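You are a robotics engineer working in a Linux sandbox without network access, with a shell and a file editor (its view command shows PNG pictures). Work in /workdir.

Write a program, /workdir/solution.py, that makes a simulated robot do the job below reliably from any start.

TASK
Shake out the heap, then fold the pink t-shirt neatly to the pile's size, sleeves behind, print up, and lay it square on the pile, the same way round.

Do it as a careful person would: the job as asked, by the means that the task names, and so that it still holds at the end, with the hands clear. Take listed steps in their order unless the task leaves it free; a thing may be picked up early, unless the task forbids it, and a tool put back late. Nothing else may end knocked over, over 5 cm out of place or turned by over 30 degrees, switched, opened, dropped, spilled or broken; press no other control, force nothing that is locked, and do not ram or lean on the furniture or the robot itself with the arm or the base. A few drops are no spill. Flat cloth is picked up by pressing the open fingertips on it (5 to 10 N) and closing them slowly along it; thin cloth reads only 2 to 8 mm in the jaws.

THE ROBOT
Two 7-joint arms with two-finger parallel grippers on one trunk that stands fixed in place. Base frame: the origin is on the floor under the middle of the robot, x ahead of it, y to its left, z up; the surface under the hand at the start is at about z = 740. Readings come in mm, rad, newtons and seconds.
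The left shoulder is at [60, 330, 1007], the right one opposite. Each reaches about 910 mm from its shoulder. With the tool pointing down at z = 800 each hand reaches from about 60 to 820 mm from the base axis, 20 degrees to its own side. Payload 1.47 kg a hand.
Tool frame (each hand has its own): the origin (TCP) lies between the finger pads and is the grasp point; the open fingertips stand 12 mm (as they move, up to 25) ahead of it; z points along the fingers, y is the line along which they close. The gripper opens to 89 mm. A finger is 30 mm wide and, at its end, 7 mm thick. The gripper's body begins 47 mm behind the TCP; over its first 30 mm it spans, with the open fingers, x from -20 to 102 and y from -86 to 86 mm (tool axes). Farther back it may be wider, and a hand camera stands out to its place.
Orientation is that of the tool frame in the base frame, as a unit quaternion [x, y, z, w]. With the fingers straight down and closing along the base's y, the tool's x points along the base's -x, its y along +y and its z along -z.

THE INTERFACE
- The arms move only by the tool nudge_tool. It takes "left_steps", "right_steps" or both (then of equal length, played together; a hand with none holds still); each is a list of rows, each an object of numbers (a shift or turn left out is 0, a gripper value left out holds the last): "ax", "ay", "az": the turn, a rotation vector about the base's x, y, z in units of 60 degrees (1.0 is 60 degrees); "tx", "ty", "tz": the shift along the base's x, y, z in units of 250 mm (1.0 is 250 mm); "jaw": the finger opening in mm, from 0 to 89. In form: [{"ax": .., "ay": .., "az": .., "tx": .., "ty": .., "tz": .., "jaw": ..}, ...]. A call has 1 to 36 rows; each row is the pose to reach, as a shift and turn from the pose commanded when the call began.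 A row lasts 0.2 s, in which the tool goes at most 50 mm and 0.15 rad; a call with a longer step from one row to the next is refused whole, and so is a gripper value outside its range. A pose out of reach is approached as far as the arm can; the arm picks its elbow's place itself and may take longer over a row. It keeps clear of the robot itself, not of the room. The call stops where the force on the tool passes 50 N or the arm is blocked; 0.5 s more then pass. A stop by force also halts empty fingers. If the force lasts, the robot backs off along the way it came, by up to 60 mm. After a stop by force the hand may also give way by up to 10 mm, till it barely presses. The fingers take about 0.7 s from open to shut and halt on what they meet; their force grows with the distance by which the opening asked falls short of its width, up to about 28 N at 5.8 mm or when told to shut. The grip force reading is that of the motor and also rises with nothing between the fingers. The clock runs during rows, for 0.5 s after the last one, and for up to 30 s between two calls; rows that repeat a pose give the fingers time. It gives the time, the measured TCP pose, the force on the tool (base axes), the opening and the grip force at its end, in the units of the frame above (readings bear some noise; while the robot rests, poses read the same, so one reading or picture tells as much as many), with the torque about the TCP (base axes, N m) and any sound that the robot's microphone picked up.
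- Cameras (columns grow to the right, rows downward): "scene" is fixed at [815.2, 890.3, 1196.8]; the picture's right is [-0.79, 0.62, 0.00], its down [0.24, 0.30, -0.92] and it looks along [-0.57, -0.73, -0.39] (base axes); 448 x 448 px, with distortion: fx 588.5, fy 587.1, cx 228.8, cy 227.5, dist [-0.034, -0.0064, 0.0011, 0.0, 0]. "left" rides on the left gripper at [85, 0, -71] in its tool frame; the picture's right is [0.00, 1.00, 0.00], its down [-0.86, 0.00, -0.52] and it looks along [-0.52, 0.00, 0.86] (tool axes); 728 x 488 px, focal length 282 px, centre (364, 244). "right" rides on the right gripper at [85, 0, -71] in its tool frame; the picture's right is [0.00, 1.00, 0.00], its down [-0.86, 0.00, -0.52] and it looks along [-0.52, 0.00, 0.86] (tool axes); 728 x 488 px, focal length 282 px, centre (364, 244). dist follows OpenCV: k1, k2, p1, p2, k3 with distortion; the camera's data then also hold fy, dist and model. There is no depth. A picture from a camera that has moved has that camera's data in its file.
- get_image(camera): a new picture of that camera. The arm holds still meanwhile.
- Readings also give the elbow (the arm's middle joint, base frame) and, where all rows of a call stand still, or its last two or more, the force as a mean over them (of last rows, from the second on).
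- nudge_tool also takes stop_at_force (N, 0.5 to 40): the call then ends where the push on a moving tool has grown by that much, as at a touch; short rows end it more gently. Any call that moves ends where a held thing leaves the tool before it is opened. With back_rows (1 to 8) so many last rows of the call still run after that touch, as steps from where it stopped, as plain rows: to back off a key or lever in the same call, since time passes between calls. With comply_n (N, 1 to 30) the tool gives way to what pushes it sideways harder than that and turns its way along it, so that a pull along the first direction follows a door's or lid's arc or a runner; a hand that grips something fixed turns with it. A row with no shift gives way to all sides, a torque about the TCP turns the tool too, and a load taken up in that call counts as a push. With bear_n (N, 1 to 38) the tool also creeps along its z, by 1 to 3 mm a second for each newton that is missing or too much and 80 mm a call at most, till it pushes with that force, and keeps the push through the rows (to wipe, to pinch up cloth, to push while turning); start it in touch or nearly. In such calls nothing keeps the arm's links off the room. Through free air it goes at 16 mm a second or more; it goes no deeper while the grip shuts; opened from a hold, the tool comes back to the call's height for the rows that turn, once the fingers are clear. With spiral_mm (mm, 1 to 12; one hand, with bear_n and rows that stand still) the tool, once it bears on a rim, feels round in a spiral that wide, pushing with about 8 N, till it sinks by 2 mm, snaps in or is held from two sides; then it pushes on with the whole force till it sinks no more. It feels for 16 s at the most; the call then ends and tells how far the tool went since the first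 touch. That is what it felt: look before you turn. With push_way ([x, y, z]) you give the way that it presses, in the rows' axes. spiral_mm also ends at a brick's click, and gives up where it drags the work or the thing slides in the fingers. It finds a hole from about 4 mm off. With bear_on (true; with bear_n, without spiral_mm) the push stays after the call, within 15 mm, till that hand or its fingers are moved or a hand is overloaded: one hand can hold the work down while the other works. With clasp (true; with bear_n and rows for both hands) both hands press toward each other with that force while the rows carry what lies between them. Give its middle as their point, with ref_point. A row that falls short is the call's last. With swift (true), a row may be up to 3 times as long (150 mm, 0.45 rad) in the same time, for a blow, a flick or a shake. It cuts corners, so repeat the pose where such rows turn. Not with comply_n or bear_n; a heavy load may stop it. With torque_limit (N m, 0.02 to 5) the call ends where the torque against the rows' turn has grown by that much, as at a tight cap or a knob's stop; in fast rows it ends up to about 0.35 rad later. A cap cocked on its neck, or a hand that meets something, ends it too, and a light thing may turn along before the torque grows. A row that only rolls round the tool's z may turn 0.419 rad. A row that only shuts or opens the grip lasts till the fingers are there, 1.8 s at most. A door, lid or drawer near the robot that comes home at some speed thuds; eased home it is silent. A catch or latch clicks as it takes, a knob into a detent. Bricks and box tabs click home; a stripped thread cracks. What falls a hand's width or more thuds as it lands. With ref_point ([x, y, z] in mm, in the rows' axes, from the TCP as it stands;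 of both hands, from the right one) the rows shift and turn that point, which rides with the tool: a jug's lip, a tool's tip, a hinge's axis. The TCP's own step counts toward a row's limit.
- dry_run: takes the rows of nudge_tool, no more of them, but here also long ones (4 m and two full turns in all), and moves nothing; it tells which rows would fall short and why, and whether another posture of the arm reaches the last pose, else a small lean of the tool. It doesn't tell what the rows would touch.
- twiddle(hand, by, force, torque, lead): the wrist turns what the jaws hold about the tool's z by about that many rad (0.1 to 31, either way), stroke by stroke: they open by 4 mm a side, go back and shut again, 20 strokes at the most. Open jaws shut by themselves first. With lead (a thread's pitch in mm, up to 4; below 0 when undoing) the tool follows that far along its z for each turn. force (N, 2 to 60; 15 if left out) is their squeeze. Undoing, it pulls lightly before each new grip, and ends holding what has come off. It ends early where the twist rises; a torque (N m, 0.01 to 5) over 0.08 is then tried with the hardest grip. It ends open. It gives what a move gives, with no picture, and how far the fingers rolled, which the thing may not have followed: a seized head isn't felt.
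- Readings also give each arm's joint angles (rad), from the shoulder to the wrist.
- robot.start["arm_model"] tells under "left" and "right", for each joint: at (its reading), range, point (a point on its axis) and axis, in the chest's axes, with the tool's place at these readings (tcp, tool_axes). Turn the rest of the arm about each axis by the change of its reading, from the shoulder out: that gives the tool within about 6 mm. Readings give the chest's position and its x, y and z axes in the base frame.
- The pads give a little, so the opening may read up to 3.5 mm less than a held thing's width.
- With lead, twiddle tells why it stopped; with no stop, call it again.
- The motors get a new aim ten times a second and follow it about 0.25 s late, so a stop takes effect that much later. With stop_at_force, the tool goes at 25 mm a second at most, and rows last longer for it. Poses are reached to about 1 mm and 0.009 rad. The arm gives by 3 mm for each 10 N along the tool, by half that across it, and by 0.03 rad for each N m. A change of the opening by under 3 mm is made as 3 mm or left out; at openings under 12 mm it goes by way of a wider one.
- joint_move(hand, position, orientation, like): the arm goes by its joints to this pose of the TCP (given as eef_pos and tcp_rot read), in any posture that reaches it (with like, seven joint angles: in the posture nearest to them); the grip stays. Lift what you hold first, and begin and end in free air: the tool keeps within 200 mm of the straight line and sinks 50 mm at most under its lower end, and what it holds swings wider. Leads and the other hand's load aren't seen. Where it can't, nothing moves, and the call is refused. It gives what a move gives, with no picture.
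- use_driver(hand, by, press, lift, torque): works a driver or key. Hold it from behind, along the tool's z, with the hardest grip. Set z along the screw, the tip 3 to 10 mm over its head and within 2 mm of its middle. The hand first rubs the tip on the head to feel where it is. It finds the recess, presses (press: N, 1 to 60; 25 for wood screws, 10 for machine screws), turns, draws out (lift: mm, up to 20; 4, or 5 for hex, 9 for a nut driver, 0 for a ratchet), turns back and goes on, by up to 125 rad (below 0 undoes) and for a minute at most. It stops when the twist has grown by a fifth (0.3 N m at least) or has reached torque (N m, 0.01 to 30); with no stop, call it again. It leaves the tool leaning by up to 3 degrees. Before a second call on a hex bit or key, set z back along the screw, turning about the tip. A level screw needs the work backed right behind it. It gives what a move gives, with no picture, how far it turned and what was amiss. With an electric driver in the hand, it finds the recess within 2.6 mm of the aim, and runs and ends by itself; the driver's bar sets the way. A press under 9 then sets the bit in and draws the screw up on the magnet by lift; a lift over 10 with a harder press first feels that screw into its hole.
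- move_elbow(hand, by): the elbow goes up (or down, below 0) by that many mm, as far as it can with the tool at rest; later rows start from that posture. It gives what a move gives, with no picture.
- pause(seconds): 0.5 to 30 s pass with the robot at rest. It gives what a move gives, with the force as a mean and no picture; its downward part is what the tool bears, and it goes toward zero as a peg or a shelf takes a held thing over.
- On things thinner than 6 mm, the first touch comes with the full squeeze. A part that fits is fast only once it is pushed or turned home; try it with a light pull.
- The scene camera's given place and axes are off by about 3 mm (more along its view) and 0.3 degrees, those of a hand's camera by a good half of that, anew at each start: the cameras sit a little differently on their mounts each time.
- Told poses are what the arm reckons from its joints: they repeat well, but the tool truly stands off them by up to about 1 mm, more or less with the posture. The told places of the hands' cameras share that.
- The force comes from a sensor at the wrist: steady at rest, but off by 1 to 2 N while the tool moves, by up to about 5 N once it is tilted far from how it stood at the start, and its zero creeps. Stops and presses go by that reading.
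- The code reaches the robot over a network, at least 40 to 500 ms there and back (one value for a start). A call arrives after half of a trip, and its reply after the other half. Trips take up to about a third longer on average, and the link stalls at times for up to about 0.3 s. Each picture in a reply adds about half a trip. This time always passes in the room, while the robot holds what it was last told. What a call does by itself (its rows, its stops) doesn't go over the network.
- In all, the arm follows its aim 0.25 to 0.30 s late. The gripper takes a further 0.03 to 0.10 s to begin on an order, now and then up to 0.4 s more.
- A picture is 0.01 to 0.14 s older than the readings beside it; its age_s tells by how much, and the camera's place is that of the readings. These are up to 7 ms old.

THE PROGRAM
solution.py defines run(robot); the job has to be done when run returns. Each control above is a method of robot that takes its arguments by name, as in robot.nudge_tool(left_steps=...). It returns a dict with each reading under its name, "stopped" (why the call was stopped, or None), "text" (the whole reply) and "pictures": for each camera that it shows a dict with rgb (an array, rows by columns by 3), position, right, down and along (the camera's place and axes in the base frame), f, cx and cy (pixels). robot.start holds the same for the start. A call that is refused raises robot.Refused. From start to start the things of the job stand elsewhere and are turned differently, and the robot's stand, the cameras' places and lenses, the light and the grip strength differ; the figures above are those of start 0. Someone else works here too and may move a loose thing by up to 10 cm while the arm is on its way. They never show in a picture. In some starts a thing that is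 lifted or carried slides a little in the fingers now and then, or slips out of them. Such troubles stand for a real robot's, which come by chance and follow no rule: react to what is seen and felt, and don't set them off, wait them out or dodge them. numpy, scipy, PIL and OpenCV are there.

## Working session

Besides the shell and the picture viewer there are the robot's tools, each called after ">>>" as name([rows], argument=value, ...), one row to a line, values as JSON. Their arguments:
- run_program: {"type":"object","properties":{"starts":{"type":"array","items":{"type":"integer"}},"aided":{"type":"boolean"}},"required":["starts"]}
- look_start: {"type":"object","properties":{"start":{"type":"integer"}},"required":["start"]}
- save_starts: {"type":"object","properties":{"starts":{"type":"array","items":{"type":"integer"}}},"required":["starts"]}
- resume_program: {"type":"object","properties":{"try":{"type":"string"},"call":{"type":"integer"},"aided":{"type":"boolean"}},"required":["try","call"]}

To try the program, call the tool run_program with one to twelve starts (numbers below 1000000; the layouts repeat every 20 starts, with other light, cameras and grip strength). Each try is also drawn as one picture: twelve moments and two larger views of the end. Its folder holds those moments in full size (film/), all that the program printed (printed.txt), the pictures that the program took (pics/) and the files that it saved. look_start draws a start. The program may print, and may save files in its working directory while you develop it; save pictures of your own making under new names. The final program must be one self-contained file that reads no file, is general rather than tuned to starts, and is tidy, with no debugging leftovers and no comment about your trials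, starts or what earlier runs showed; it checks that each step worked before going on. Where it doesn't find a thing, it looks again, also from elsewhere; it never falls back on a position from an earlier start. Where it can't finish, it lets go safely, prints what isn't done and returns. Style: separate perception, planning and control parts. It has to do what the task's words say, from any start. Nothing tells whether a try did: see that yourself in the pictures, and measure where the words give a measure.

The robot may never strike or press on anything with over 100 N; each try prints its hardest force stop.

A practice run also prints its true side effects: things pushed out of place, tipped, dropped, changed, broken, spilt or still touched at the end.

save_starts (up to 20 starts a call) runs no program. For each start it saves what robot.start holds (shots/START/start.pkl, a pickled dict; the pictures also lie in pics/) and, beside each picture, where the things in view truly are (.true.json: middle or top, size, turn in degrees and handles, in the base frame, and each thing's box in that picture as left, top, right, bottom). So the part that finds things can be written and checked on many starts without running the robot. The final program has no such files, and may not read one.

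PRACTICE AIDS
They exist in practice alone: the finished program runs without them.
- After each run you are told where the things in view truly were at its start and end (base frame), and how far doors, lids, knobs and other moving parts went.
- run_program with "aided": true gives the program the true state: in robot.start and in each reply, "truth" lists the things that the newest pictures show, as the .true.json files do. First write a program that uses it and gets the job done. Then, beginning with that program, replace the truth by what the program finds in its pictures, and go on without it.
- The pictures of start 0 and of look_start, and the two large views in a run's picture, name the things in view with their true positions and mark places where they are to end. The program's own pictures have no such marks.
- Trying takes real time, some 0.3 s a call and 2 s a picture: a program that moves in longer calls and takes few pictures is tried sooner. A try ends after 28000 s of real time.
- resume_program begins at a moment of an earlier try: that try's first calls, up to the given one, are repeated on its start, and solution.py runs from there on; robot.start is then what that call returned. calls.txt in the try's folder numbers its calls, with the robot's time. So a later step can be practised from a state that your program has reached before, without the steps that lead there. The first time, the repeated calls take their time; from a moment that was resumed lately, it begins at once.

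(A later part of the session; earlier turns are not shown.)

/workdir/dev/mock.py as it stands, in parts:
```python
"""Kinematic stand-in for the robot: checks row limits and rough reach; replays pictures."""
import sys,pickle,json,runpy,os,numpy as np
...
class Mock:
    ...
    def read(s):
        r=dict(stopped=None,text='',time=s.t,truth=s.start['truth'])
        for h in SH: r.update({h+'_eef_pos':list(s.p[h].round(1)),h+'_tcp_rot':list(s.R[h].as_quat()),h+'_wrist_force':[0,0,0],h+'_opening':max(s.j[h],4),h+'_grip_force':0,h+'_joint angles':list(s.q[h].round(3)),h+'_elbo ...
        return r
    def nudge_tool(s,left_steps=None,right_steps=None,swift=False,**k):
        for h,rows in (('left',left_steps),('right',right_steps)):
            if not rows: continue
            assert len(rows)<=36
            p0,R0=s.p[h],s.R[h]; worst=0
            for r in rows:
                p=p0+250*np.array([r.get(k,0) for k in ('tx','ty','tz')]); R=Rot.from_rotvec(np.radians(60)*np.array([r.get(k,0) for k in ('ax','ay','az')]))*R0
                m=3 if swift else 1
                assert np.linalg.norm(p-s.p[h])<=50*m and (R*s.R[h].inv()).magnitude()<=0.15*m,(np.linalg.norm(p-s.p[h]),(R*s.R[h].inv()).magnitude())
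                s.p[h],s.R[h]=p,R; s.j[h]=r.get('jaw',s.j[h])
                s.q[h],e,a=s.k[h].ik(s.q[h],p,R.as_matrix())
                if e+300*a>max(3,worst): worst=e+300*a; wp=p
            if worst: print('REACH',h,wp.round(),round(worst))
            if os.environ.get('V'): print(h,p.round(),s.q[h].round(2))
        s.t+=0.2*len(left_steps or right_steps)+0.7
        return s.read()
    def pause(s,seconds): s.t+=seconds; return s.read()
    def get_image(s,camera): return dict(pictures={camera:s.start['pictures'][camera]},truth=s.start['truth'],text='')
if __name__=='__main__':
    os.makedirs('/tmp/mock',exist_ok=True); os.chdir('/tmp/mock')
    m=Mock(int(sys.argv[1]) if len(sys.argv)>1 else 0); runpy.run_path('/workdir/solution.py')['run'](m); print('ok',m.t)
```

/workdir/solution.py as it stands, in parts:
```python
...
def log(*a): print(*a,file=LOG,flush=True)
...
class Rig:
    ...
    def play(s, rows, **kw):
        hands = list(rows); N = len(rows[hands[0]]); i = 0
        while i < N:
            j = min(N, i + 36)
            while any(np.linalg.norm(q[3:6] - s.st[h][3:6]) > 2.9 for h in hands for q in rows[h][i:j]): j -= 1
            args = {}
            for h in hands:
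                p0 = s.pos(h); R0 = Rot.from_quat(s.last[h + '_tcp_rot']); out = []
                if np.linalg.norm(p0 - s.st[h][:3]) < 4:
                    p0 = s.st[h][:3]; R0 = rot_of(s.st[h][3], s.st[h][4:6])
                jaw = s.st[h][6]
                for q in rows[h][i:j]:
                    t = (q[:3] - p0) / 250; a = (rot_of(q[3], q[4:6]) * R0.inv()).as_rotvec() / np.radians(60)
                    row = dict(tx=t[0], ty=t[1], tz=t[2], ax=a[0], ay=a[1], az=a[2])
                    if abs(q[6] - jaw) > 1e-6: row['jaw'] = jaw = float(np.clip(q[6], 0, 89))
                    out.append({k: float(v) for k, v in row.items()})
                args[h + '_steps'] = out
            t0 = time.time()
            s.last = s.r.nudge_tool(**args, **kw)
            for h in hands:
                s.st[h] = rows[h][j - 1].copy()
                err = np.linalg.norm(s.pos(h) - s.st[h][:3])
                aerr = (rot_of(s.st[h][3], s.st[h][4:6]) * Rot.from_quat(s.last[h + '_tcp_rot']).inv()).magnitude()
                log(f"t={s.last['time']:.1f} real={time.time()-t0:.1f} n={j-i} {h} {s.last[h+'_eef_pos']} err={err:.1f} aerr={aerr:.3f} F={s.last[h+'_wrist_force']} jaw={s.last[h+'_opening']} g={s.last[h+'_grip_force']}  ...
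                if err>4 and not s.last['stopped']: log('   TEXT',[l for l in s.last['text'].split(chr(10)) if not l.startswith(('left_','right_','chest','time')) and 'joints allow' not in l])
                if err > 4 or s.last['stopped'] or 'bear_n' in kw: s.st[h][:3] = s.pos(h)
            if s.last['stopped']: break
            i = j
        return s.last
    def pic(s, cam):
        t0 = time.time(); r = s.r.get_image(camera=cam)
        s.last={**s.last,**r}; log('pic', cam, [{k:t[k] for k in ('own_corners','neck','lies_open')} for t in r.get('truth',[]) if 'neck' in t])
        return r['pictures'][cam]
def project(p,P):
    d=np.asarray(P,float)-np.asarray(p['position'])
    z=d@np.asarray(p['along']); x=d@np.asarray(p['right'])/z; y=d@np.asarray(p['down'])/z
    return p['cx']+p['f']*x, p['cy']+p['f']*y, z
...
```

```bash
cd /workdir; mkdir -p dev/src; cat > dev/src/a_head.py <<'E'
"""Shake out a crumpled t-shirt, fold it to the size of a pile and lay it on that pile.

Lengths are in mm, angles in degrees and places in the robot's base frame.
"""
from dataclasses import dataclass, replace

import cv2
import numpy as np
from scipy import ndimage, optimize
from scipy.spatial.transform import Rotation

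HANDS = ("left", "right")
SHOULDER = {"left": np.array([60.0, 330.0]), "right": np.array([60.0, -330.0])}
SHOULDER_Z = 1007.0
TABLE_Z = 740.0


class Setback(Exception):
    """A step did not work out, and the job has to be taken up again from a fresh look."""


def unit(angle):
    return np.array([np.cos(np.radians(angle)), np.sin(np.radians(angle))])


def bearing(vector):
    return float(np.degrees(np.arctan2(vector[1], vector[0])))


def wrapped(angle):
    return (angle + 180.0) % 360.0 - 180.0


def length(vector):
    return float(np.linalg.norm(vector))


E
cat > dev/src/b_perception.py <<'E'
# ======================================================================================
# Perception
# ======================================================================================

CELL = 2.0                                   # side of a cell of the table map
MAP_X = np.arange(200.0, 950.0, CELL)        # rows of the map
MAP_Y = np.arange(-160.0, 1040.0, CELL)      # columns of the map
MAP_XY = np.stack(np.meshgrid(MAP_X, MAP_Y, indexing="ij"), axis=-1)


def to_cells(points):
    """Table points as OpenCV (column, row) coordinates of the map."""
    return ((np.asarray(points) - MAP_XY[0, 0]) / CELL)[..., ::-1]


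def from_cells(cells):
    return np.asarray(cells, float)[..., ::-1] * CELL + MAP_XY[0, 0]


def disc(radius):
    size = 2 * int(round(radius / CELL)) + 1
    return cv2.getStructuringElement(cv2.MORPH_ELLIPSE, (size, size))


def grown(mask, by):
    """The mask grown by so many mm, or shrunk if that is negative."""
    change = cv2.dilate if by > 0 else cv2.erode
    return change(mask.astype(np.uint8), disc(abs(by))) > 0


def filled(polygon):
    mask = np.zeros(MAP_XY.shape[:2], np.uint8)
    cv2.fillPoly(mask, [np.round(to_cells(polygon) * 8).astype(np.int32)], 1, shift=3)
    return mask > 0


def area_of(mask):
    return float(mask.sum()) * CELL**2


def outline_of(mask):
    contours, _ = cv2.findContours(mask.astype(np.uint8), cv2.RETR_EXTERNAL, cv2.CHAIN_APPROX_NONE)
    return from_cells(max(contours, key=cv2.contourArea)[:, 0])


def pieces_of(mask, least_area):
    """The connected parts of a mask, the largest first."""
    labels, count = ndimage.label(mask)
    pieces = [labels == k for k in 1 + np.flatnonzero(np.bincount(labels.ravel())[1:] * CELL**2 >= least_area)]
    return sorted(pieces, key=area_of, reverse=True)


class TableView:
    """A hand camera's picture, mapped onto a level plane and sorted by colour."""

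    def __init__(self, picture, height=5.0):
        self.picture = picture
        self.rgb, self.seen = self._mapped(picture, TABLE_Z + height)
        logs = np.log(cv2.GaussianBlur(self.rgb, (0, 0), 0.6) + 4.0)
        red, blue = logs[..., 0] - logs[..., 1], logs[..., 2] - logs[..., 1]
        greenish = self.seen & (red < -0.03) & (self.rgb[..., 1] > 35)
        if not greenish.any():
            raise Setback("the table is not in the picture")
        # Measured against the table's own colour, hues do not depend on light or camera.
        self.red, self.blue = red - np.median(red[greenish]), blue - np.median(blue[greenish])
        self.light = logs[..., 1] - np.median(logs[..., 1][greenish])
        bare = self.seen & (np.hypot(self.red, self.blue) < 0.2) & (self.light > -1.2)
        self.table = self._table_top(bare)
        self.pink = self.seen & (self.red > 0.32) & (self.blue > 0.08) & (self.light > -1.6)
        self.cloth = self._cloth(bare)

    @staticmethod
    def _mapped(picture, z):
        rays = np.dstack([MAP_XY, np.full(MAP_XY.shape[:2], z)]) - picture["position"]
        depth = np.maximum(rays @ picture["along"], 1e-3)
        across, down = rays @ picture["right"] / depth, rays @ picture["down"] / depth
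        col, row = picture["cx"] + picture["f"] * across, picture["cy"] + picture["f"] * down
        rows, cols = picture["rgb"].shape[:2]
        inside = (col > 1) & (col < cols - 2) & (row > 1) & (row < rows - 2)
        clear_of_open_fingers = (down < 0.155) | ((np.abs(across) < 0.34) & (down < 0.6))
        rgb = cv2.remap(picture["rgb"].astype(np.float32), col.astype(np.float32), row.astype(np.float32),
                        cv2.INTER_LINEAR)
        return rgb, inside & clear_of_open_fingers

    @staticmethod
    def _table_top(bare):
        pieces = pieces_of(grown(bare, -4), 5000)
        if not pieces:
            raise Setback("the table is not in the picture")
        hull = cv2.convexHull(np.vstack([outline_of(piece) for piece in pieces]).astype(np.float32))
        return filled(hull[:, 0])

    def _cloth(self, bare):
        """Pink, with the colours of the print in it or at its edge."""
        pink = grown(grown(self.pink, -2), 2)
        printed = self.table & self.seen & ~bare & (self.light > -0.9) & ~self.pink
        printed = grown(grown(printed, -4), 4) & grown(pink, 40)
        cloth = grown(grown(pink | printed, 3), -3)
        holes = ndimage.binary_fill_holes(cloth) & ~cloth
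        return cloth | (holes & ~grown(grown(holes & bare, -8), 10))

    def near_edge(self):
        """The x of the table's edge on the robot's side."""
        return float(MAP_XY[self.table][:, 0].min()) - 4.0

    def warm_print(self, within):
        """The print's orange and yellow."""
        return within & (self.red > 0.15) & (self.blue < -0.25)


@dataclass
class Pile:
    centre: np.ndarray
    collar_way: float       # bearing from the middle toward the collar
    length: float
    width: float
    height: float
    footprint: np.ndarray   # cells of the map that it covers


@dataclass
class Shirt:
    view: TableView
    mask: np.ndarray
    outline: np.ndarray

    @property
    def centre(self):
        return MAP_XY[self.mask].mean(axis=0)

    def farthest(self, way, among=None):
        """The point of the outline that lies farthest along a bearing."""
        points = self.outline if among is None else among
        reach = points @ unit(way)
        return points[reach > reach.max() - 2.0].mean(axis=0)

    def inward(self, point, depth):
        """A point that lies so far inside the outline from a point on it."""
        near = self.mask & (np.linalg.norm(MAP_XY - point, axis=-1) < 30)
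        way = MAP_XY[near].mean(axis=0) - point
        return point + way / max(length(way), 1e-6) * depth


def find_pile_mask(view):
    """The piece of cloth that shows the most of the print."""
    pieces = pieces_of(view.cloth, 15000)
    if not pieces:
        return None
    return max(pieces, key=lambda piece: area_of(view.warm_print(piece)))


def find_shirt(view, pile_mask):
    """The largest piece of cloth apart from the pile."""
    pieces = pieces_of(view.cloth, 4000)
    apart = [piece for piece in pieces if (piece & pile_mask).sum() < 0.1 * piece.sum()]
    if not apart:
        apart = pieces_of(view.cloth & ~grown(pile_mask, 12), 4000)
    return Shirt(view, apart[0], outline_of(apart[0])) if apart else None


# One half of the shirt as it lies flat: (along the body from the hem, across from its middle).
HEM, ARMPIT, CUFF_LOW, CUFF_TOP, SHOULDER_END, COLLAR_SIDE, COLLAR_BACK = np.array(
    [[0, 138], [225, 138], [215, 170], [275, 228], [345, 135], [378, 55], [368, 0]], float)


def both_halves(*points):
    half = np.array(points)
    return np.vstack([half, half[::-1] * [1, -1]])


BODY_SHAPE = both_halves(HEM, ARMPIT, SHOULDER_END, COLLAR_SIDE, COLLAR_BACK)
FLAT_SHAPE = both_halves(HEM, ARMPIT, CUFF_LOW, CUFF_TOP, SHOULDER_END, COLLAR_SIDE, COLLAR_BACK)


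@dataclass
class Frame:
    """Axes on the table: the first along a bearing, the second to the left of it."""
    origin: np.ndarray
    way: float

    def to_table(self, points):
        return self.origin + np.asarray(points, float) @ np.array([unit(self.way), unit(self.way + 90)])

    def from_table(self, points):
        return (np.asarray(points, float) - self.origin) @ np.array([unit(self.way), unit(self.way + 90)]).T


def match_flat_shape(shirt):
    """Where the flat pattern fits the shirt best, and how well (1 is a perfect fit)."""
    step, size = 6.0, 121
    axis = (np.arange(size) - size // 2) * step
    grid = np.stack(np.meshgrid(axis, axis, indexing="ij"), axis=-1)
    middle = np.array([190.0, 0.0])

    def drawn(shape):
        image = np.zeros((size, size), np.uint8)
        cells = ((shape - middle) / step + size // 2)[:, ::-1]
        return cv2.fillPoly(image, [np.round(cells * 8).astype(np.int32)], 1, shift=3) > 0

    body, flat = drawn(BODY_SHAPE), drawn(FLAT_SHAPE)
    near_sleeve = ndimage.binary_dilation(flat & ~body, iterations=5)
    weights = np.where(flat, 1.0, np.where(near_sleeve, 0.0, -1.5))
    weights = (weights + 1.5).astype(np.float32)[20:-20, 20:-20]
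    mask, centre, best = shirt.mask.astype(np.float32), shirt.centre, (-np.inf, None)
    for way in range(0, 360, 3):
        cells = to_cells(Frame(centre, way).to_table(grid)).astype(np.float32)
        turned = cv2.remap(mask, cells[..., 0], cells[..., 1], cv2.INTER_LINEAR)
        scores = cv2.matchTemplate(turned, weights, cv2.TM_CCORR) - 1.5 * turned.sum()
        row, col = np.unravel_index(np.argmax(scores), scores.shape)
        if scores[row, col] > best[0]:
            origin = Frame(centre, way).to_table((np.array([row, col]) - 20) * step - middle)
            best = (float(scores[row, col]), Frame(origin, float(way)))
    return best[1], best[0] / flat.sum()


E
cat > dev/src/c_planning.py <<'E'
# ======================================================================================
# Planning
# ======================================================================================

FINGERTIP = 24.0            # the fingertips' place ahead of the TCP when they are nearly shut
WRIST_TO_TIP = (271.0, 76.0)  # from the wrist's centre: along the tool and across it
EASY_STRETCH = 620.0        # shoulder to wrist; the arm is straight at 649
LEANS = np.arange(0.0, 61.0, 1.0)


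def stretches(hand, point, height, toward=None):
    """How far the wrist is from the shoulder at each of LEANS, the fingers leaning toward a bearing."""
    offset = np.asarray(point) - SHOULDER[hand]
    way = unit(bearing(offset) if toward is None else toward)
    sin, cos = np.sin(np.radians(LEANS)), np.cos(np.radians(LEANS))
    along, across = WRIST_TO_TIP
    level = np.linalg.norm(offset - np.outer(along * sin, way), axis=1) - across * cos
    return np.hypot(level, TABLE_Z + height + along * cos - across * sin - SHOULDER_Z)


def least_lean(hand, point, height, toward=None):
    stretch = stretches(hand, point, height, toward)
    return float(LEANS[np.argmax(stretch <= max(EASY_STRETCH, stretch.min()))])


def outward(hand, point):
    return bearing(np.asarray(point) - SHOULDER[hand])


def right_reaches(point):
    return length(point - SHOULDER["right"]) < 855.0


@dataclass
class Pose:
    """Where a hand's fingertips are, and how the hand stands."""
    point: np.ndarray
    height: float           # above the table
    heading: float          # bearing of the camera's side; the fingers close across it
    lean: np.ndarray        # the way the fingers lean, as long as their angle to the vertical
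    jaw: float

    def rotation(self):
        lean = Rotation.from_rotvec([self.lean[1], -self.lean[0], 0.0], degrees=True)
        return lean * Rotation.from_euler("xz", [180.0, self.heading], degrees=True)

    def tcp(self):
        return np.append(self.point, TABLE_Z + self.height) - self.rotation().apply([0, 0, FINGERTIP])

    def toward(self, other, share):
        mine, others = vars(self), vars(other)
        return Pose(**{name: mine[name] + (others[name] - mine[name]) * share for name in mine})

    def raised(self, by):
        return replace(self, height=self.height + by)


def reaching(hand, point, height, heading=None, jaw=0.0):
    """A pose that leans away from the shoulder no more than its reach calls for."""
    out = outward(hand, point)
    heading = out if heading is None else heading
    return Pose(np.asarray(point, float), height, heading, unit(out) * least_lean(hand, point, height), jaw)


def pinching(hand, point, heading, jaw):
    """A pose on the table with both fingertips level, heading as near as may be to the one asked."""
    out = outward(hand, point)
    turn = wrapped(heading - out)
    if least_lean(hand, point, 60.0) > 0 or abs(turn) > 140:
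        turn = (turn + 90) % 180 - 90
    while abs(turn) > 1 and least_lean(hand, point, 60.0, out + turn) > least_lean(hand, point, 60.0) + 6:
        turn -= np.sign(turn)
    lean = least_lean(hand, point, 60.0, out + turn)
    return Pose(np.asarray(point, float), 0.0, out + turn, unit(out + turn) * lean, jaw)


def two_hand_hold(frame, width, height):
    """The right hand at a frame's origin, the left one so far along its second axis."""
    return {"right": reaching("right", frame.origin, height),
            "left": reaching("left", frame.to_table([0, width]), height, frame.way + 90)}


LAY_HEIGHT, LAY_STROKE = 425.0, 430.0


def plan_lay_down(width, table_edge, pile_mask):
    """Where a two-handed lay-down toward the robot ends; the frame points back along the stroke."""
    clearance = ndimage.distance_transform_edt(~pile_mask) * CELL
    overhang = max(0.0, (460.0 - width) / 2)
    right_rim = np.vstack([np.linspace([0, -overhang], [170, -overhang], 8),
                           np.linspace([170, -overhang + 90], [LAY_STROKE, -overhang + 90], 8)])
    right_rim[:, 1] = np.minimum(right_rim[:, 1], 0)

    def cost(frame):
        cells = to_cells(frame.to_table(right_rim))
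        crowding = max(0.0, 45.0 - ndimage.map_coordinates(clearance, cells.T[::-1], order=0).min())
        stretch = max(stretches(hand, frame.to_table([along, side]), height).min()
                      for hand, side in (("right", 0.0), ("left", width))
                      for along, height in ((0.0, 0.0), (LAY_STROKE, LAY_HEIGHT)))
        return max(stretch, EASY_STRETCH) + 3.0 * crowding + 0.2 * abs(frame.way + 15) - 0.01 * frame.origin[1]

    frames = [Frame(np.array([table_edge + 25.0, y]), way)
              for y in np.arange(240.0, 450.0, 10.0) for way in np.arange(-40.0, 1.0, 5.0)]
    return min(frames, key=cost)


E
cat > dev/src/d_control.py <<'E'
# ======================================================================================
# Control
# ======================================================================================

OPEN = 89.0
PINCH_JAW = 40.0
HELD_OPENING = 1.2      # shut fingers read more than this with cloth between them


class Arms:
    """Moves the hands through poses and keeps their latest readings."""

    def __init__(self, robot):
        self.robot = robot
        self.readings = robot.start
        self.pose = {hand: self._measured(hand) for hand in HANDS}

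    def _measured(self, hand):
        rotation = Rotation.from_quat(self.readings[hand + "_tcp_rot"])
        fingers = rotation.apply([0, 0, 1])
        tip = np.array(self.readings[hand + "_eef_pos"]) + FINGERTIP * fingers
        lean = unit(bearing(fingers)) * np.degrees(np.arctan2(length(fingers[:2]), -fingers[2]))
        upright = Rotation.from_rotvec([-lean[1], lean[0], 0.0], degrees=True) * rotation
        out = outward(hand, tip[:2])
        heading = out + wrapped(bearing(upright.apply([1, 0, 0])) - out)
        return Pose(tip[:2], tip[2] - TABLE_Z, heading, lean, self.readings[hand + "_opening"])

    def force(self, hand):
        return np.array(self.readings[hand + "_wrist_force"], float)

    def holds(self, hand):
        return self.pose[hand].jaw == 0 and self.readings[hand + "_opening"] > HELD_OPENING

    def picture(self, hand):
        return self.robot.get_image(camera=hand)["pictures"][hand]

    def wait(self, seconds):
        self.readings = self.robot.pause(seconds=seconds)

    def move(self, *stations, step=46.0, **options):
        """Goes through stations, each a {hand: Pose}, by rows of at most step mm.

        Returns whether it was stopped; a stop that was not asked for is a Setback.
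        """
        rows = self._rows(stations, step, 0.42 if options.get("swift") else 0.14)
        while rows:
            count = min(len(rows), 36)
            while any(abs(row[hand].heading - self.pose[hand].heading) > 150 for row in rows[:count] for hand in row):
                count -= 1
            if self._play(rows[:count], options):
                if "stop_at_force" not in options:
                    raise Setback("a move was stopped: " + str(self.readings["stopped"]))
                return True
            rows = rows[count:]
        return False

    def _rows(self, stations, step, turn):
        now = {hand: self.pose[hand] for hand in HANDS if any(hand in station for station in stations)}
        rows = []
        for station in stations:
            goal = {**now, **station}
            count = 1
            for hand in now:
                angle = np.radians(abs(goal[hand].heading - now[hand].heading)
                                   + length(goal[hand].lean - now[hand].lean))
                count = max(count, angle / turn, length(goal[hand].tcp() - now[hand].tcp()) / step)
            count = int(np.ceil(count))
            rows += [{hand: now[hand].toward(goal[hand], (k + 1) / count) for hand in now} for k in range(count)]
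            now = goal
        return rows

    def _play(self, rows, options):
        steps = {}
        for hand in rows[0]:
            base = self.pose[hand]
            origin, unturn, jaw = base.tcp(), base.rotation().inv(), base.jaw
            steps[hand + "_steps"] = []
            for pose in (row[hand] for row in rows):
                values = np.append((pose.tcp() - origin) / 250.0,
                                   (pose.rotation() * unturn).as_rotvec(degrees=True) / 60.0)
                step = dict(zip(("tx", "ty", "tz", "ax", "ay", "az"), values.tolist()))
                if abs(pose.jaw - jaw) > 1e-6:
                    step["jaw"] = jaw = float(np.clip(pose.jaw, 0.0, OPEN))
                steps[hand + "_steps"].append(step)
        self.readings = self.robot.nudge_tool(**steps, **options)
        stopped = bool(self.readings["stopped"])
        for hand, goal in rows[-1].items():
            measured = self._measured(hand)
            if stopped or length(measured.tcp() - goal.tcp()) > 12.0:
                stopped = True
                turned = (measured.rotation() * goal.rotation().inv()).magnitude() > 0.03
                goal = replace(measured if turned else goal, point=measured.point, height=measured.height,
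                               jaw=goal.jaw if goal.jaw == self.pose[hand].jaw else measured.jaw)
            self.pose[hand] = goal
        return stopped

    def set_jaws(self, hands, jaw):
        self.move({hand: replace(self.pose[hand], jaw=jaw) for hand in hands})

    def pinch(self, poses, clear_height=12.0):
        """Presses the open fingertips on the cloth and shuts them slowly."""
        self.move({hand: pose.raised(clear_height + 0.25 * length(pose.lean)) for hand, pose in poses.items()})
        for hand, pose in poses.items():
            self.move({hand: pose.raised(-12.0)}, stop_at_force=4.0)
        self.move(*[{hand: replace(self.pose[hand].raised(-0.7), jaw=pose.jaw * share) for hand, pose in poses.items()}
                    for share in (0.67, 0.33, 0.0)])

    def pull_taut(self, way, most):
        """Draws the left hand along a bearing till the cloth between the hands is straight."""
        start = self.pose["left"]
        goal = reaching("left", start.point + unit(way) * most, start.height, start.heading)
        for _ in range(3):
            if not self.move({"left": goal}, stop_at_force=2.5):
                break
            if (self.force("right") - self.force("left"))[:2] @ unit(way) > 2.0:
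                break
        return length(self.pose["left"].point - self.pose["right"].point)

    def shake(self, hands, depth, times=2):
        top = {hand: self.pose[hand] for hand in hands}
        low = {hand: pose.raised(-depth) for hand, pose in top.items()}
        self.move(*[low, low, top, top] * times, step=145.0, swift=True)


E
cat > dev/src/e_job.py <<'E'
# ======================================================================================
# The job
# ======================================================================================

RIGHT_PARKED = reaching("right", [400.0, -130.0], 330.0, jaw=OPEN)


class Job:
    def __init__(self, robot):
        self.arms = Arms(robot)
        self.pile_mask = None
        self.table_edge = None

    def look(self, y=480.0):
        pose = Pose(np.array([506.0, y]), 477.0, 0.0, np.array([15.0, 0.0]), OPEN)
        clear = {hand: replace(self.arms.pose[hand], height=max(self.arms.pose[hand].height, 110.0)) for hand in HANDS}
        self.arms.move(clear, {"left": pose, "right": RIGHT_PARKED})
        view = TableView(self.arms.picture("left"))
        if self.pile_mask is None:
            self.pile_mask, self.table_edge = find_pile_mask(view), view.near_edge()
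        return find_shirt(view, self.pile_mask)

    def take(self, poses, clear_height=12.0):
        self.arms.move({hand: pose.raised(90.0) for hand, pose in poses.items()})
        self.arms.pinch(poses, clear_height)
        self.check_hold(poses)

    def check_hold(self, hands):
        if not all(self.arms.holds(hand) for hand in hands):
            raise Setback("the cloth is not in the fingers")

    def let_go(self, hands):
        self.arms.set_jaws(hands, PINCH_JAW)

    def draw_out(self, shirt, tip):
        point = shirt.inward(tip, 10.0)
        self.take({"left": pinching("left", point, bearing(tip - point), PINCH_JAW)}, 25.0)
        arms = self.arms
        end = np.array([self.table_edge + 110.0, 330.0])
        start = end + unit(75) * 450
        arms.move({"left": arms.pose["left"].raised(150.0)}, {"left": reaching("left", [450.0, 500.0], 540.0, 75.0)})
        self.check_hold(["left"])
        arms.shake(["left"], 130.0)
        arms.move({"left": reaching("left", start, 480.0, 75.0)}, {"left": reaching("left", end, 15.0, 75.0)})
        self.let_go(["left"])

    def shake_out(self, right_point, left_point):
        arms = self.arms
        way = bearing(left_point - right_point)
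        width = length(left_point - right_point)
        self.take({"right": pinching("right", right_point, outward("right", right_point), PINCH_JAW),
                   "left": pinching("left", left_point, way, PINCH_JAW)}, 18.0)
        twist = 180.0 * round((arms.pose["left"].heading - way) / 180.0)
        middle = Frame(np.array([400.0, 290.0]), -15.0)

        def hold(frame, width, height):
            poses = two_hand_hold(frame, width, height)
            return {**poses, "left": replace(poses["left"], heading=poses["left"].heading + twist)}

        if twist > 0:
            twist -= 360.0
        halfway = Frame((right_point + middle.origin) / 2, (way - 90 + middle.way) / 2)
        arms.move({hand: arms.pose[hand].raised(60.0) for hand in HANDS}, hold(halfway, width, 280.0),
                  hold(middle, width, 490.0))
        self.check_hold(HANDS)
        width = arms.pull_taut(middle.way + 90, 500.0 - width) - 10.0
        print("width", width)
        arms.move(hold(middle, width, 490.0))
        arms.shake(HANDS, 100.0)
        end = plan_lay_down(width, self.table_edge, self.pile_mask)
        start = Frame(end.to_table([LAY_STROKE, 0.0]), end.way)
        print("lay", end)
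        arms.move(hold(start, width, LAY_HEIGHT), hold(start, width, LAY_HEIGHT), hold(end, width, 20.0), step=40.0)
        self.check_hold(HANDS)
        self.let_go(HANDS)
        return end, width

    def recover(self):
        arms = self.arms
        holding = [hand for hand in HANDS if arms.holds(hand)]
        if len(holding) == 2:
            arms.set_jaws(["right"], PINCH_JAW)
            holding = ["left"]
        for hand in holding:
            if arms.pose[hand].height > 60:
                arms.move({hand: reaching(hand, [430.0, 380.0], 30.0, arms.pose[hand].heading)})
        self.let_go(HANDS)

    def run(self):
        last = None
        for k in range(5):
            shirt = self.look()
            frame, fit = match_flat_shape(shirt)
            print("look", k, round(area_of(shirt.mask)), frame, round(fit, 3), area_of(shirt.view.warm_print(shirt.mask)))
            o = shirt.outline
            try:
                if k == 0:
                    self.draw_out(shirt, o[np.argmax(np.linalg.norm(o - shirt.centre, axis=1))])
                    continue
                if k == 4:
                    break
                zone = o[[right_reaches(p) for p in o]]
                if last is None:
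                    d = np.linalg.norm(zone[:, None] - o[None], axis=-1)
                    i, j = np.unravel_index(np.argmax(d), d.shape)
                    a, b = zone[i], o[j]
                elif fit > 0.62:
                    corners = []
                    for side in (1, -1):
                        corners.append(shirt.farthest(frame.way + side * 135))
                    for side in (-1, 1):
                        local = frame.from_table(o)
                        corners.append(shirt.farthest(frame.way + side * 65, o[local[:, 0] > 190]))
                    pairs = [(2, 3), (3, 2), (0, 1), (1, 0), (0, 3), (3, 0), (1, 2), (2, 1)]
                    pairs = [p for p in pairs if right_reaches(corners[p[0]]) and -60 < bearing(corners[p[1]] - corners[p[0]]) < 170]
                    print("corners", np.round(corners).tolist(), pairs[:1])
                    a, b = corners[pairs[0][0]], corners[pairs[0][1]]
                else:
                    a, b = shirt.farthest(last.way - 120, zone), shirt.farthest(last.way)
                print("pair", a.round(), b.round())
                last, _ = self.shake_out(shirt.inward(a, 10.0), shirt.inward(b, 10.0))
            except Setback as setback:
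                print("setback", setback)
                last = None
                self.recover()


def run(robot):
    Job(robot).run()
E
cat > dev/src/z_debug.py <<'E'


import sys as _sys, time as _time, traceback as _tb
class _Spy:
    def __init__(s, robot):
        s._r = robot; s.start = robot.start; s.Refused = robot.Refused; s.n = 0; s.t = 0; s.k = 0
    def __getattr__(s, name):
        f = getattr(s._r, name)
        def call(**kw):
            t0 = _time.time(); r = f(**kw); s.n += 1; s.t = r.get('time', s.t)
            who = [fr.name for fr in _tb.extract_stack()[:-1] if fr.filename.endswith('solution.py')]
            who = '/'.join(w for w in who if w not in ('run', '_play', 'move', 'picture', '_run'))
            line = f"#{s.n} t={s.t:.1f} r={_time.time()-t0:.0f} {who}"
            if name == 'get_image':
                c = kw['camera']; p = r['pictures'][c]; s.k += 1
                T = [{k: t[k] for k in ('own_corners', 'neck', 'lies_open', 'top_z')} for t in r.get('truth', []) if 'neck' in t]
                line += f" PIC{s.k} {c} {T[0] if T else ''}"
            else:
                for h in HANDS:
                    if h + '_steps' in kw or name != 'nudge_tool':
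                        line += f" | {h[0].upper()}{len(kw.get(h + '_steps', []))} {[round(v) for v in r[h+'_eef_pos']]} F{r[h+'_wrist_force']} j{r[h+'_opening']} q{[round(v,1) for v in r[h+'_joint angles']]}".replace(', ', ',')
                if r.get('stopped') and 'as much as was asked' not in r['stopped']: line += ' STOP ' + r['stopped'][:150]
                extra = [l[:200] for l in r['text'].split('\n') if l and not l.startswith(('left_', 'right_', 'chest', 'time', 'stopped')) and 'joints allow' not in l]
                if extra: line += ' TEXT ' + str(extra)
            print(line)
            return r
        return call
_run = run
def run(robot):
    real = _sys.stdout; _sys.stdout = open('log.txt', 'w', buffering=1)
    try:
        _run(_Spy(robot))
    except Exception as e:
        _tb.print_exc(file=_sys.stdout); print('CRASH', repr(e)[:100], file=real)
    finally:
        _sys.stdout = real
E
cat > dev/build.sh <<'E'
#!/bin/bash
cd /workdir/dev/src
if [ "$1" = final ]; then cat a_*.py b_*.py c_*.py d_*.py e_*.py > ../../solution.py
else cat a_*.py b_*.py c_*.py d_*.py e_*.py $1 z_debug.py > ../../solution.py; fi
E
chmod +x dev/build.sh; dev/build.sh; python3 dev/mock.py 3; cut -c1-200 /tmp/mock/log.txt | head -40
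```

```text
ok 106.49999999999999
#1 t=4.9 r=0 look | L21 [472,477,1210] F[0,0,0] j88.98 q[np.float64(-0.7),np.float64(-0.2),np.float64(0.3),np.float64(1.6),np.float64(0.1),np.float64(1.5),np.float64(0.2)] | R21 [398,-96,1096] F[0,0,0
#2 t=6.6 r=0 look | L5 [500,480,1240] F[0,0,0] j89.0 q[np.float64(-0.6),np.float64(-0.1),np.float64(0.2),np.float64(1.5),np.float64(0.1),np.float64(1.6),np.float64(-0.4)] | R5 [400,-130,1094] F[0,0,0]
#3 t=6.6 r=0 look PIC1 left {'own_corners': [[427.0, 393.0, 742.0], [468.0, 311.0, 755.0], [533.0, 274.0, 750.0], [524.0, 483.0, 741.0]], 'neck': [601.0, 303.0, 753.0], 'lies_open': 0.24, 'top_z': 799
look 0 31332 Frame(origin=array([372.55383232, 152.3579477 ]), way=51.0) 0.265 0.0
#4 t=9.3 r=0 draw_out/take | L10 [411,345,854] F[0,0,0] j40.0 q[np.float64(-0.6),np.float64(-0.3),np.float64(0.6),np.float64(2.6),np.float64(0.2),np.float64(0.7),np.float64(0.3)]
#5 t=10.4 r=0 draw_out/take/pinch | L2 [411,345,789] F[0,0,0] j40.0 q[np.float64(-0.6),np.float64(-0.0),np.float64(0.6),np.float64(2.7),np.float64(0.0),np.float64(0.5),np.float64(0.4)]
#6 t=11.3 r=0 draw_out/take/pinch | L1 [411,345,752] F[0,0,0] j40.0 q[np.float64(-0.7),np.float64(0.1),np.float64(0.6),np.float64(2.7),np.float64(-0.2),np.float64(0.4),np.float64(0.6)]
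#7 t=12.6 r=0 draw_out/take/pinch | L3 [411,345,751] F[0,0,0] j4 q[np.float64(-0.7),np.float64(0.1),np.float64(0.6),np.float64(2.7),np.float64(-0.2),np.float64(0.4),np.float64(0.6)]
#8 t=16.1 r=0 draw_out | L14 [447,499,1304] F[0,0,0] j4 q[np.float64(-0.9),np.float64(0.0),np.float64(0.6),np.float64(1.0),np.float64(-0.0),np.float64(2.0),np.float64(0.9)]
#9 t=18.4 r=0 draw_out/shake | L8 [447,499,1304] F[0,0,0] j4 q[np.float64(-1.0),np.float64(0.0),np.float64(0.6),np.float64(1.0),np.float64(-0.0),np.float64(2.0),np.float64(0.9)]
#10 t=23.1 r=0 draw_out | L20 [402,330,779] F[0,0,0] j4 q[np.float64(-1.0),np.float64(-0.0),np.float64(1.0),np.float64(2.7),np.float64(0.1),np.float64(0.4),np.float64(1.3)]
#11 t=24.0 r=0 draw_out/let_go/set_jaws | L1 [402,330,779] F[0,0,0] j40.0 q[np.float64(-1.0),np.float64(-0.0),np.float64(1.0),np.float64(2.7),np.float64(0.1),np.float64(0.4),np.float64(1.3)]
#12 t=27.7 r=0 look | L15 [500,480,1240] F[0,0,0] j89.0 q[np.float64(-0.8),np.float64(-0.1),np.float64(0.3),np.float64(1.5),np.float64(0.2),np.float64(1.6),np.float64(-0.4)] | R15 [400,-130,1094] F[0,
#13 t=27.7 r=0 look PIC2 left {'own_corners': [[427.0, 393.0, 742.0], [468.0, 311.0, 755.0], [533.0, 274.0, 750.0], [524.0, 483.0, 741.0]], 'neck': [601.0, 303.0, 753.0], 'lies_open': 0.24, 'top_z': 7
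look 1 31332 Frame(origin=array([372.55383232, 152.3579477 ]), way=51.0) 0.265 0.0
pair [554. 258.] [526. 494.]
#14 t=31.4 r=0 shake_out/take | L15 [523,484,854] F[0,0,0] j40.0 q[np.float64(-0.8),np.float64(0.2),np.float64(0.5),np.float64(2.1),np.float64(-0.1),np.float64(0.8),np.float64(1.5)] | R15 [550,262,853
#15 t=32.5 r=0 shake_out/take/pinch | L2 [523,484,782] F[0,0,0] j40.0 q[np.float64(-0.7),np.float64(0.4),np.float64(0.4),np.float64(2.2),np.float64(-0.3),np.float64(0.6),np.float64(1.6)] | R2 [550,262
#16 t=33.4 r=0 shake_out/take/pinch | R1 [550,262,751] F[0,0,0] j40.0 q[np.float64(0.8),np.float64(1.1),np.float64(0.1),np.float64(1.0),np.float64(-0.1),np.float64(0.7),np.float64(0.1)]
#17 t=34.3 r=0 shake_out/take/pinch | L1 [523,484,752] F[0,0,0] j40.0 q[np.float64(-0.7),np.float64(0.5),np.float64(0.4),np.float64(2.2),np.float64(-0.3),np.float64(0.6),np.float64(1.6)]
#18 t=35.6 r=0 shake_out/take/pinch | L3 [523,484,751] F[0,0,0] j4 q[np.float64(-0.7),np.float64(0.5),np.float64(0.4),np.float64(2.2),np.float64(-0.3),np.float64(0.6),np.float64(1.6)] | R3 [550,262,75
#19 t=38.9 r=0 shake_out | L13 [457,501,1254] F[0,0,0] j4 q[np.float64(-0.9),np.float64(0.1),np.float64(0.5),np.float64(1.1),np.float64(-0.0),np.float64(2.0),np.float64(0.9)] | R13 [393,277,1249] F[0,
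#20 t=40.8 r=0 shake_out/pull_taut | L6 [521,765,1251] F[0,0,0] j4 q[np.float64(-1.0),np.float64(0.3),np.float64(0.4),np.float64(1.0),np.float64(-0.1),np.float64(1.3),np.float64(0.6)]
width 490.0000000000001
#21 t=41.7 r=0 shake_out | L1 [519,756,1251] F[0,0,0] j4 q[np.float64(-1.0),np.float64(0.3),np.float64(0.4),np.float64(1.0),np.float64(-0.1),np.float64(1.4),np.float64(0.6)] | R1 [393,277,1249] F[0,0,
#22 t=44.0 r=0 shake_out/shake | L8 [519,756,1251] F[0,0,0] j4 q[np.float64(-1.0),np.float64(0.3),np.float64(0.4),np.float64(1.0),np.float64(-0.2),np.float64(1.4),np.float64(0.6)] | R8 [393,277,1249] 
lay Frame(origin=array([317., 250.]), way=np.float64(-10.0))
#23 t=49.7 r=0 shake_out | L25 [402,733,784] F[0,0,0] j4 q[np.float64(-1.2),np.float64(0.5),np.float64(0.3),np.float64(2.0),np.float64(-0.2),np.float64(0.7),np.float64(0.7)] | R25 [317,250,784] F[0,0,
#24 t=50.6 r=0 shake_out/let_go/set_jaws | L1 [402,733,784] F[0,0,0] j40.0 q[np.float64(-1.2),np.float64(0.5),np.float64(0.3),np.float64(2.0),np.float64(-0.2),np.float64(0.7),np.float64(0.7)] | R1 [31
#25 t=54.1 r=0 look | L14 [500,480,1240] F[0,0,0] j89.0 q[np.float64(-1.1),np.float64(-0.2),np.float64(0.6),np.float64(1.5),np.float64(0.2),np.float64(1.6),np.float64(-0.4)] | R14 [400,-130,1094] F[0,
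#26 t=54.1 r=0 look PIC3 left {'own_corners': [[427.0, 393.0, 742.0], [468.0, 311.0, 755.0], [533.0, 274.0, 750.0], [524.0, 483.0, 741.0]], 'neck': [601.0, 303.0, 753.0], 'lies_open': 0.24, 'top_z': 7
look 2 31332 Frame(origin=array([372.55383232, 152.3579477 ]), way=51.0) 0.265 0.0
pair [407. 335.] [616. 308.]
#27 t=57.2 r=0 shake_out/take | L12 [606,312,854] F[0,0,0] j40.0 q[np.float64(-0.7),np.float64(0.5),np.float64(0.8),np.float64(1.9),np.float64(-0.4),np.float64(0.9),np.float64(0.2)] | R12 [412,336,853
#28 t=58.3 r=0 shake_out/take/pinch | L2 [606,312,782] F[0,0,0] j40.0 q[np.float64(-0.6),np.float64(0.6),np.float64(0.7),np.float64(1.9),np.float64(-0.6),np.float64(0.8),np.float64(0.2)] | R2 [412,336
#29 t=59.2 r=0 shake_out/take/pinch | R1 [412,336,751] F[0,0,0] j40.0 q[np.float64(1.0),np.float64(1.1),np.float64(0.1),np.float64(1.0),np.float64(-0.1),np.float64(0.7),np.float64(0.1)]
#30 t=60.1 r=0 shake_out/take/pinch | L1 [606,312,752] F[0,0,0] j40.0 q[np.float64(-0.6),np.float64(0.7),np.float64(0.7),np.float64(1.9),np.float64(-0.6),np.float64(0.8),np.float64(0.3)]
#31 t=61.4 r=0 shake_out/take/pinch | L3 [606,312,751] F[0,0,0] j4 q[np.float64(-0.6),np.float64(0.7),np.float64(0.6),np.float64(1.9),np.float64(-0.6),np.float64(0.8),np.float64(0.3)] | R3 [412,336,75
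#32 t=64.9 r=0 shake_out | L14 [450,478,1254] F[0,0,0] j4 q[np.float64(-1.0),np.float64(0.0),np.float64(0.6),np.float64(1.2),np.float64(-0.0),np.float64(2.0),np.float64(0.9)] | R14 [393,277,1249] F[0,
#33 t=67.0 r=0 shake_out/pull_taut | L7 [521,765,1251] F[0,0,0] j4 q[np.float64(-1.1),np.float64(0.3),np.float64(0.5),np.float64(1.0),np.float64(-0.2),np.float64(1.3),np.float64(0.6)]
```

```bash
cd /workdir; sed -i "s/list(s.q\[h\].round(3))/s.q[h].round(3).tolist()/" dev/mock.py; python3 - <<'E'
s=open('/workdir/dev/src/e_job.py').read()
s=s.replace("        if twist > 0:\n            twist -= 360.0\n","")
open('/workdir/dev/src/e_job.py','w').write(s)
E
dev/build.sh; python3 dev/mock.py 1
```

```text
ok 109.4
```

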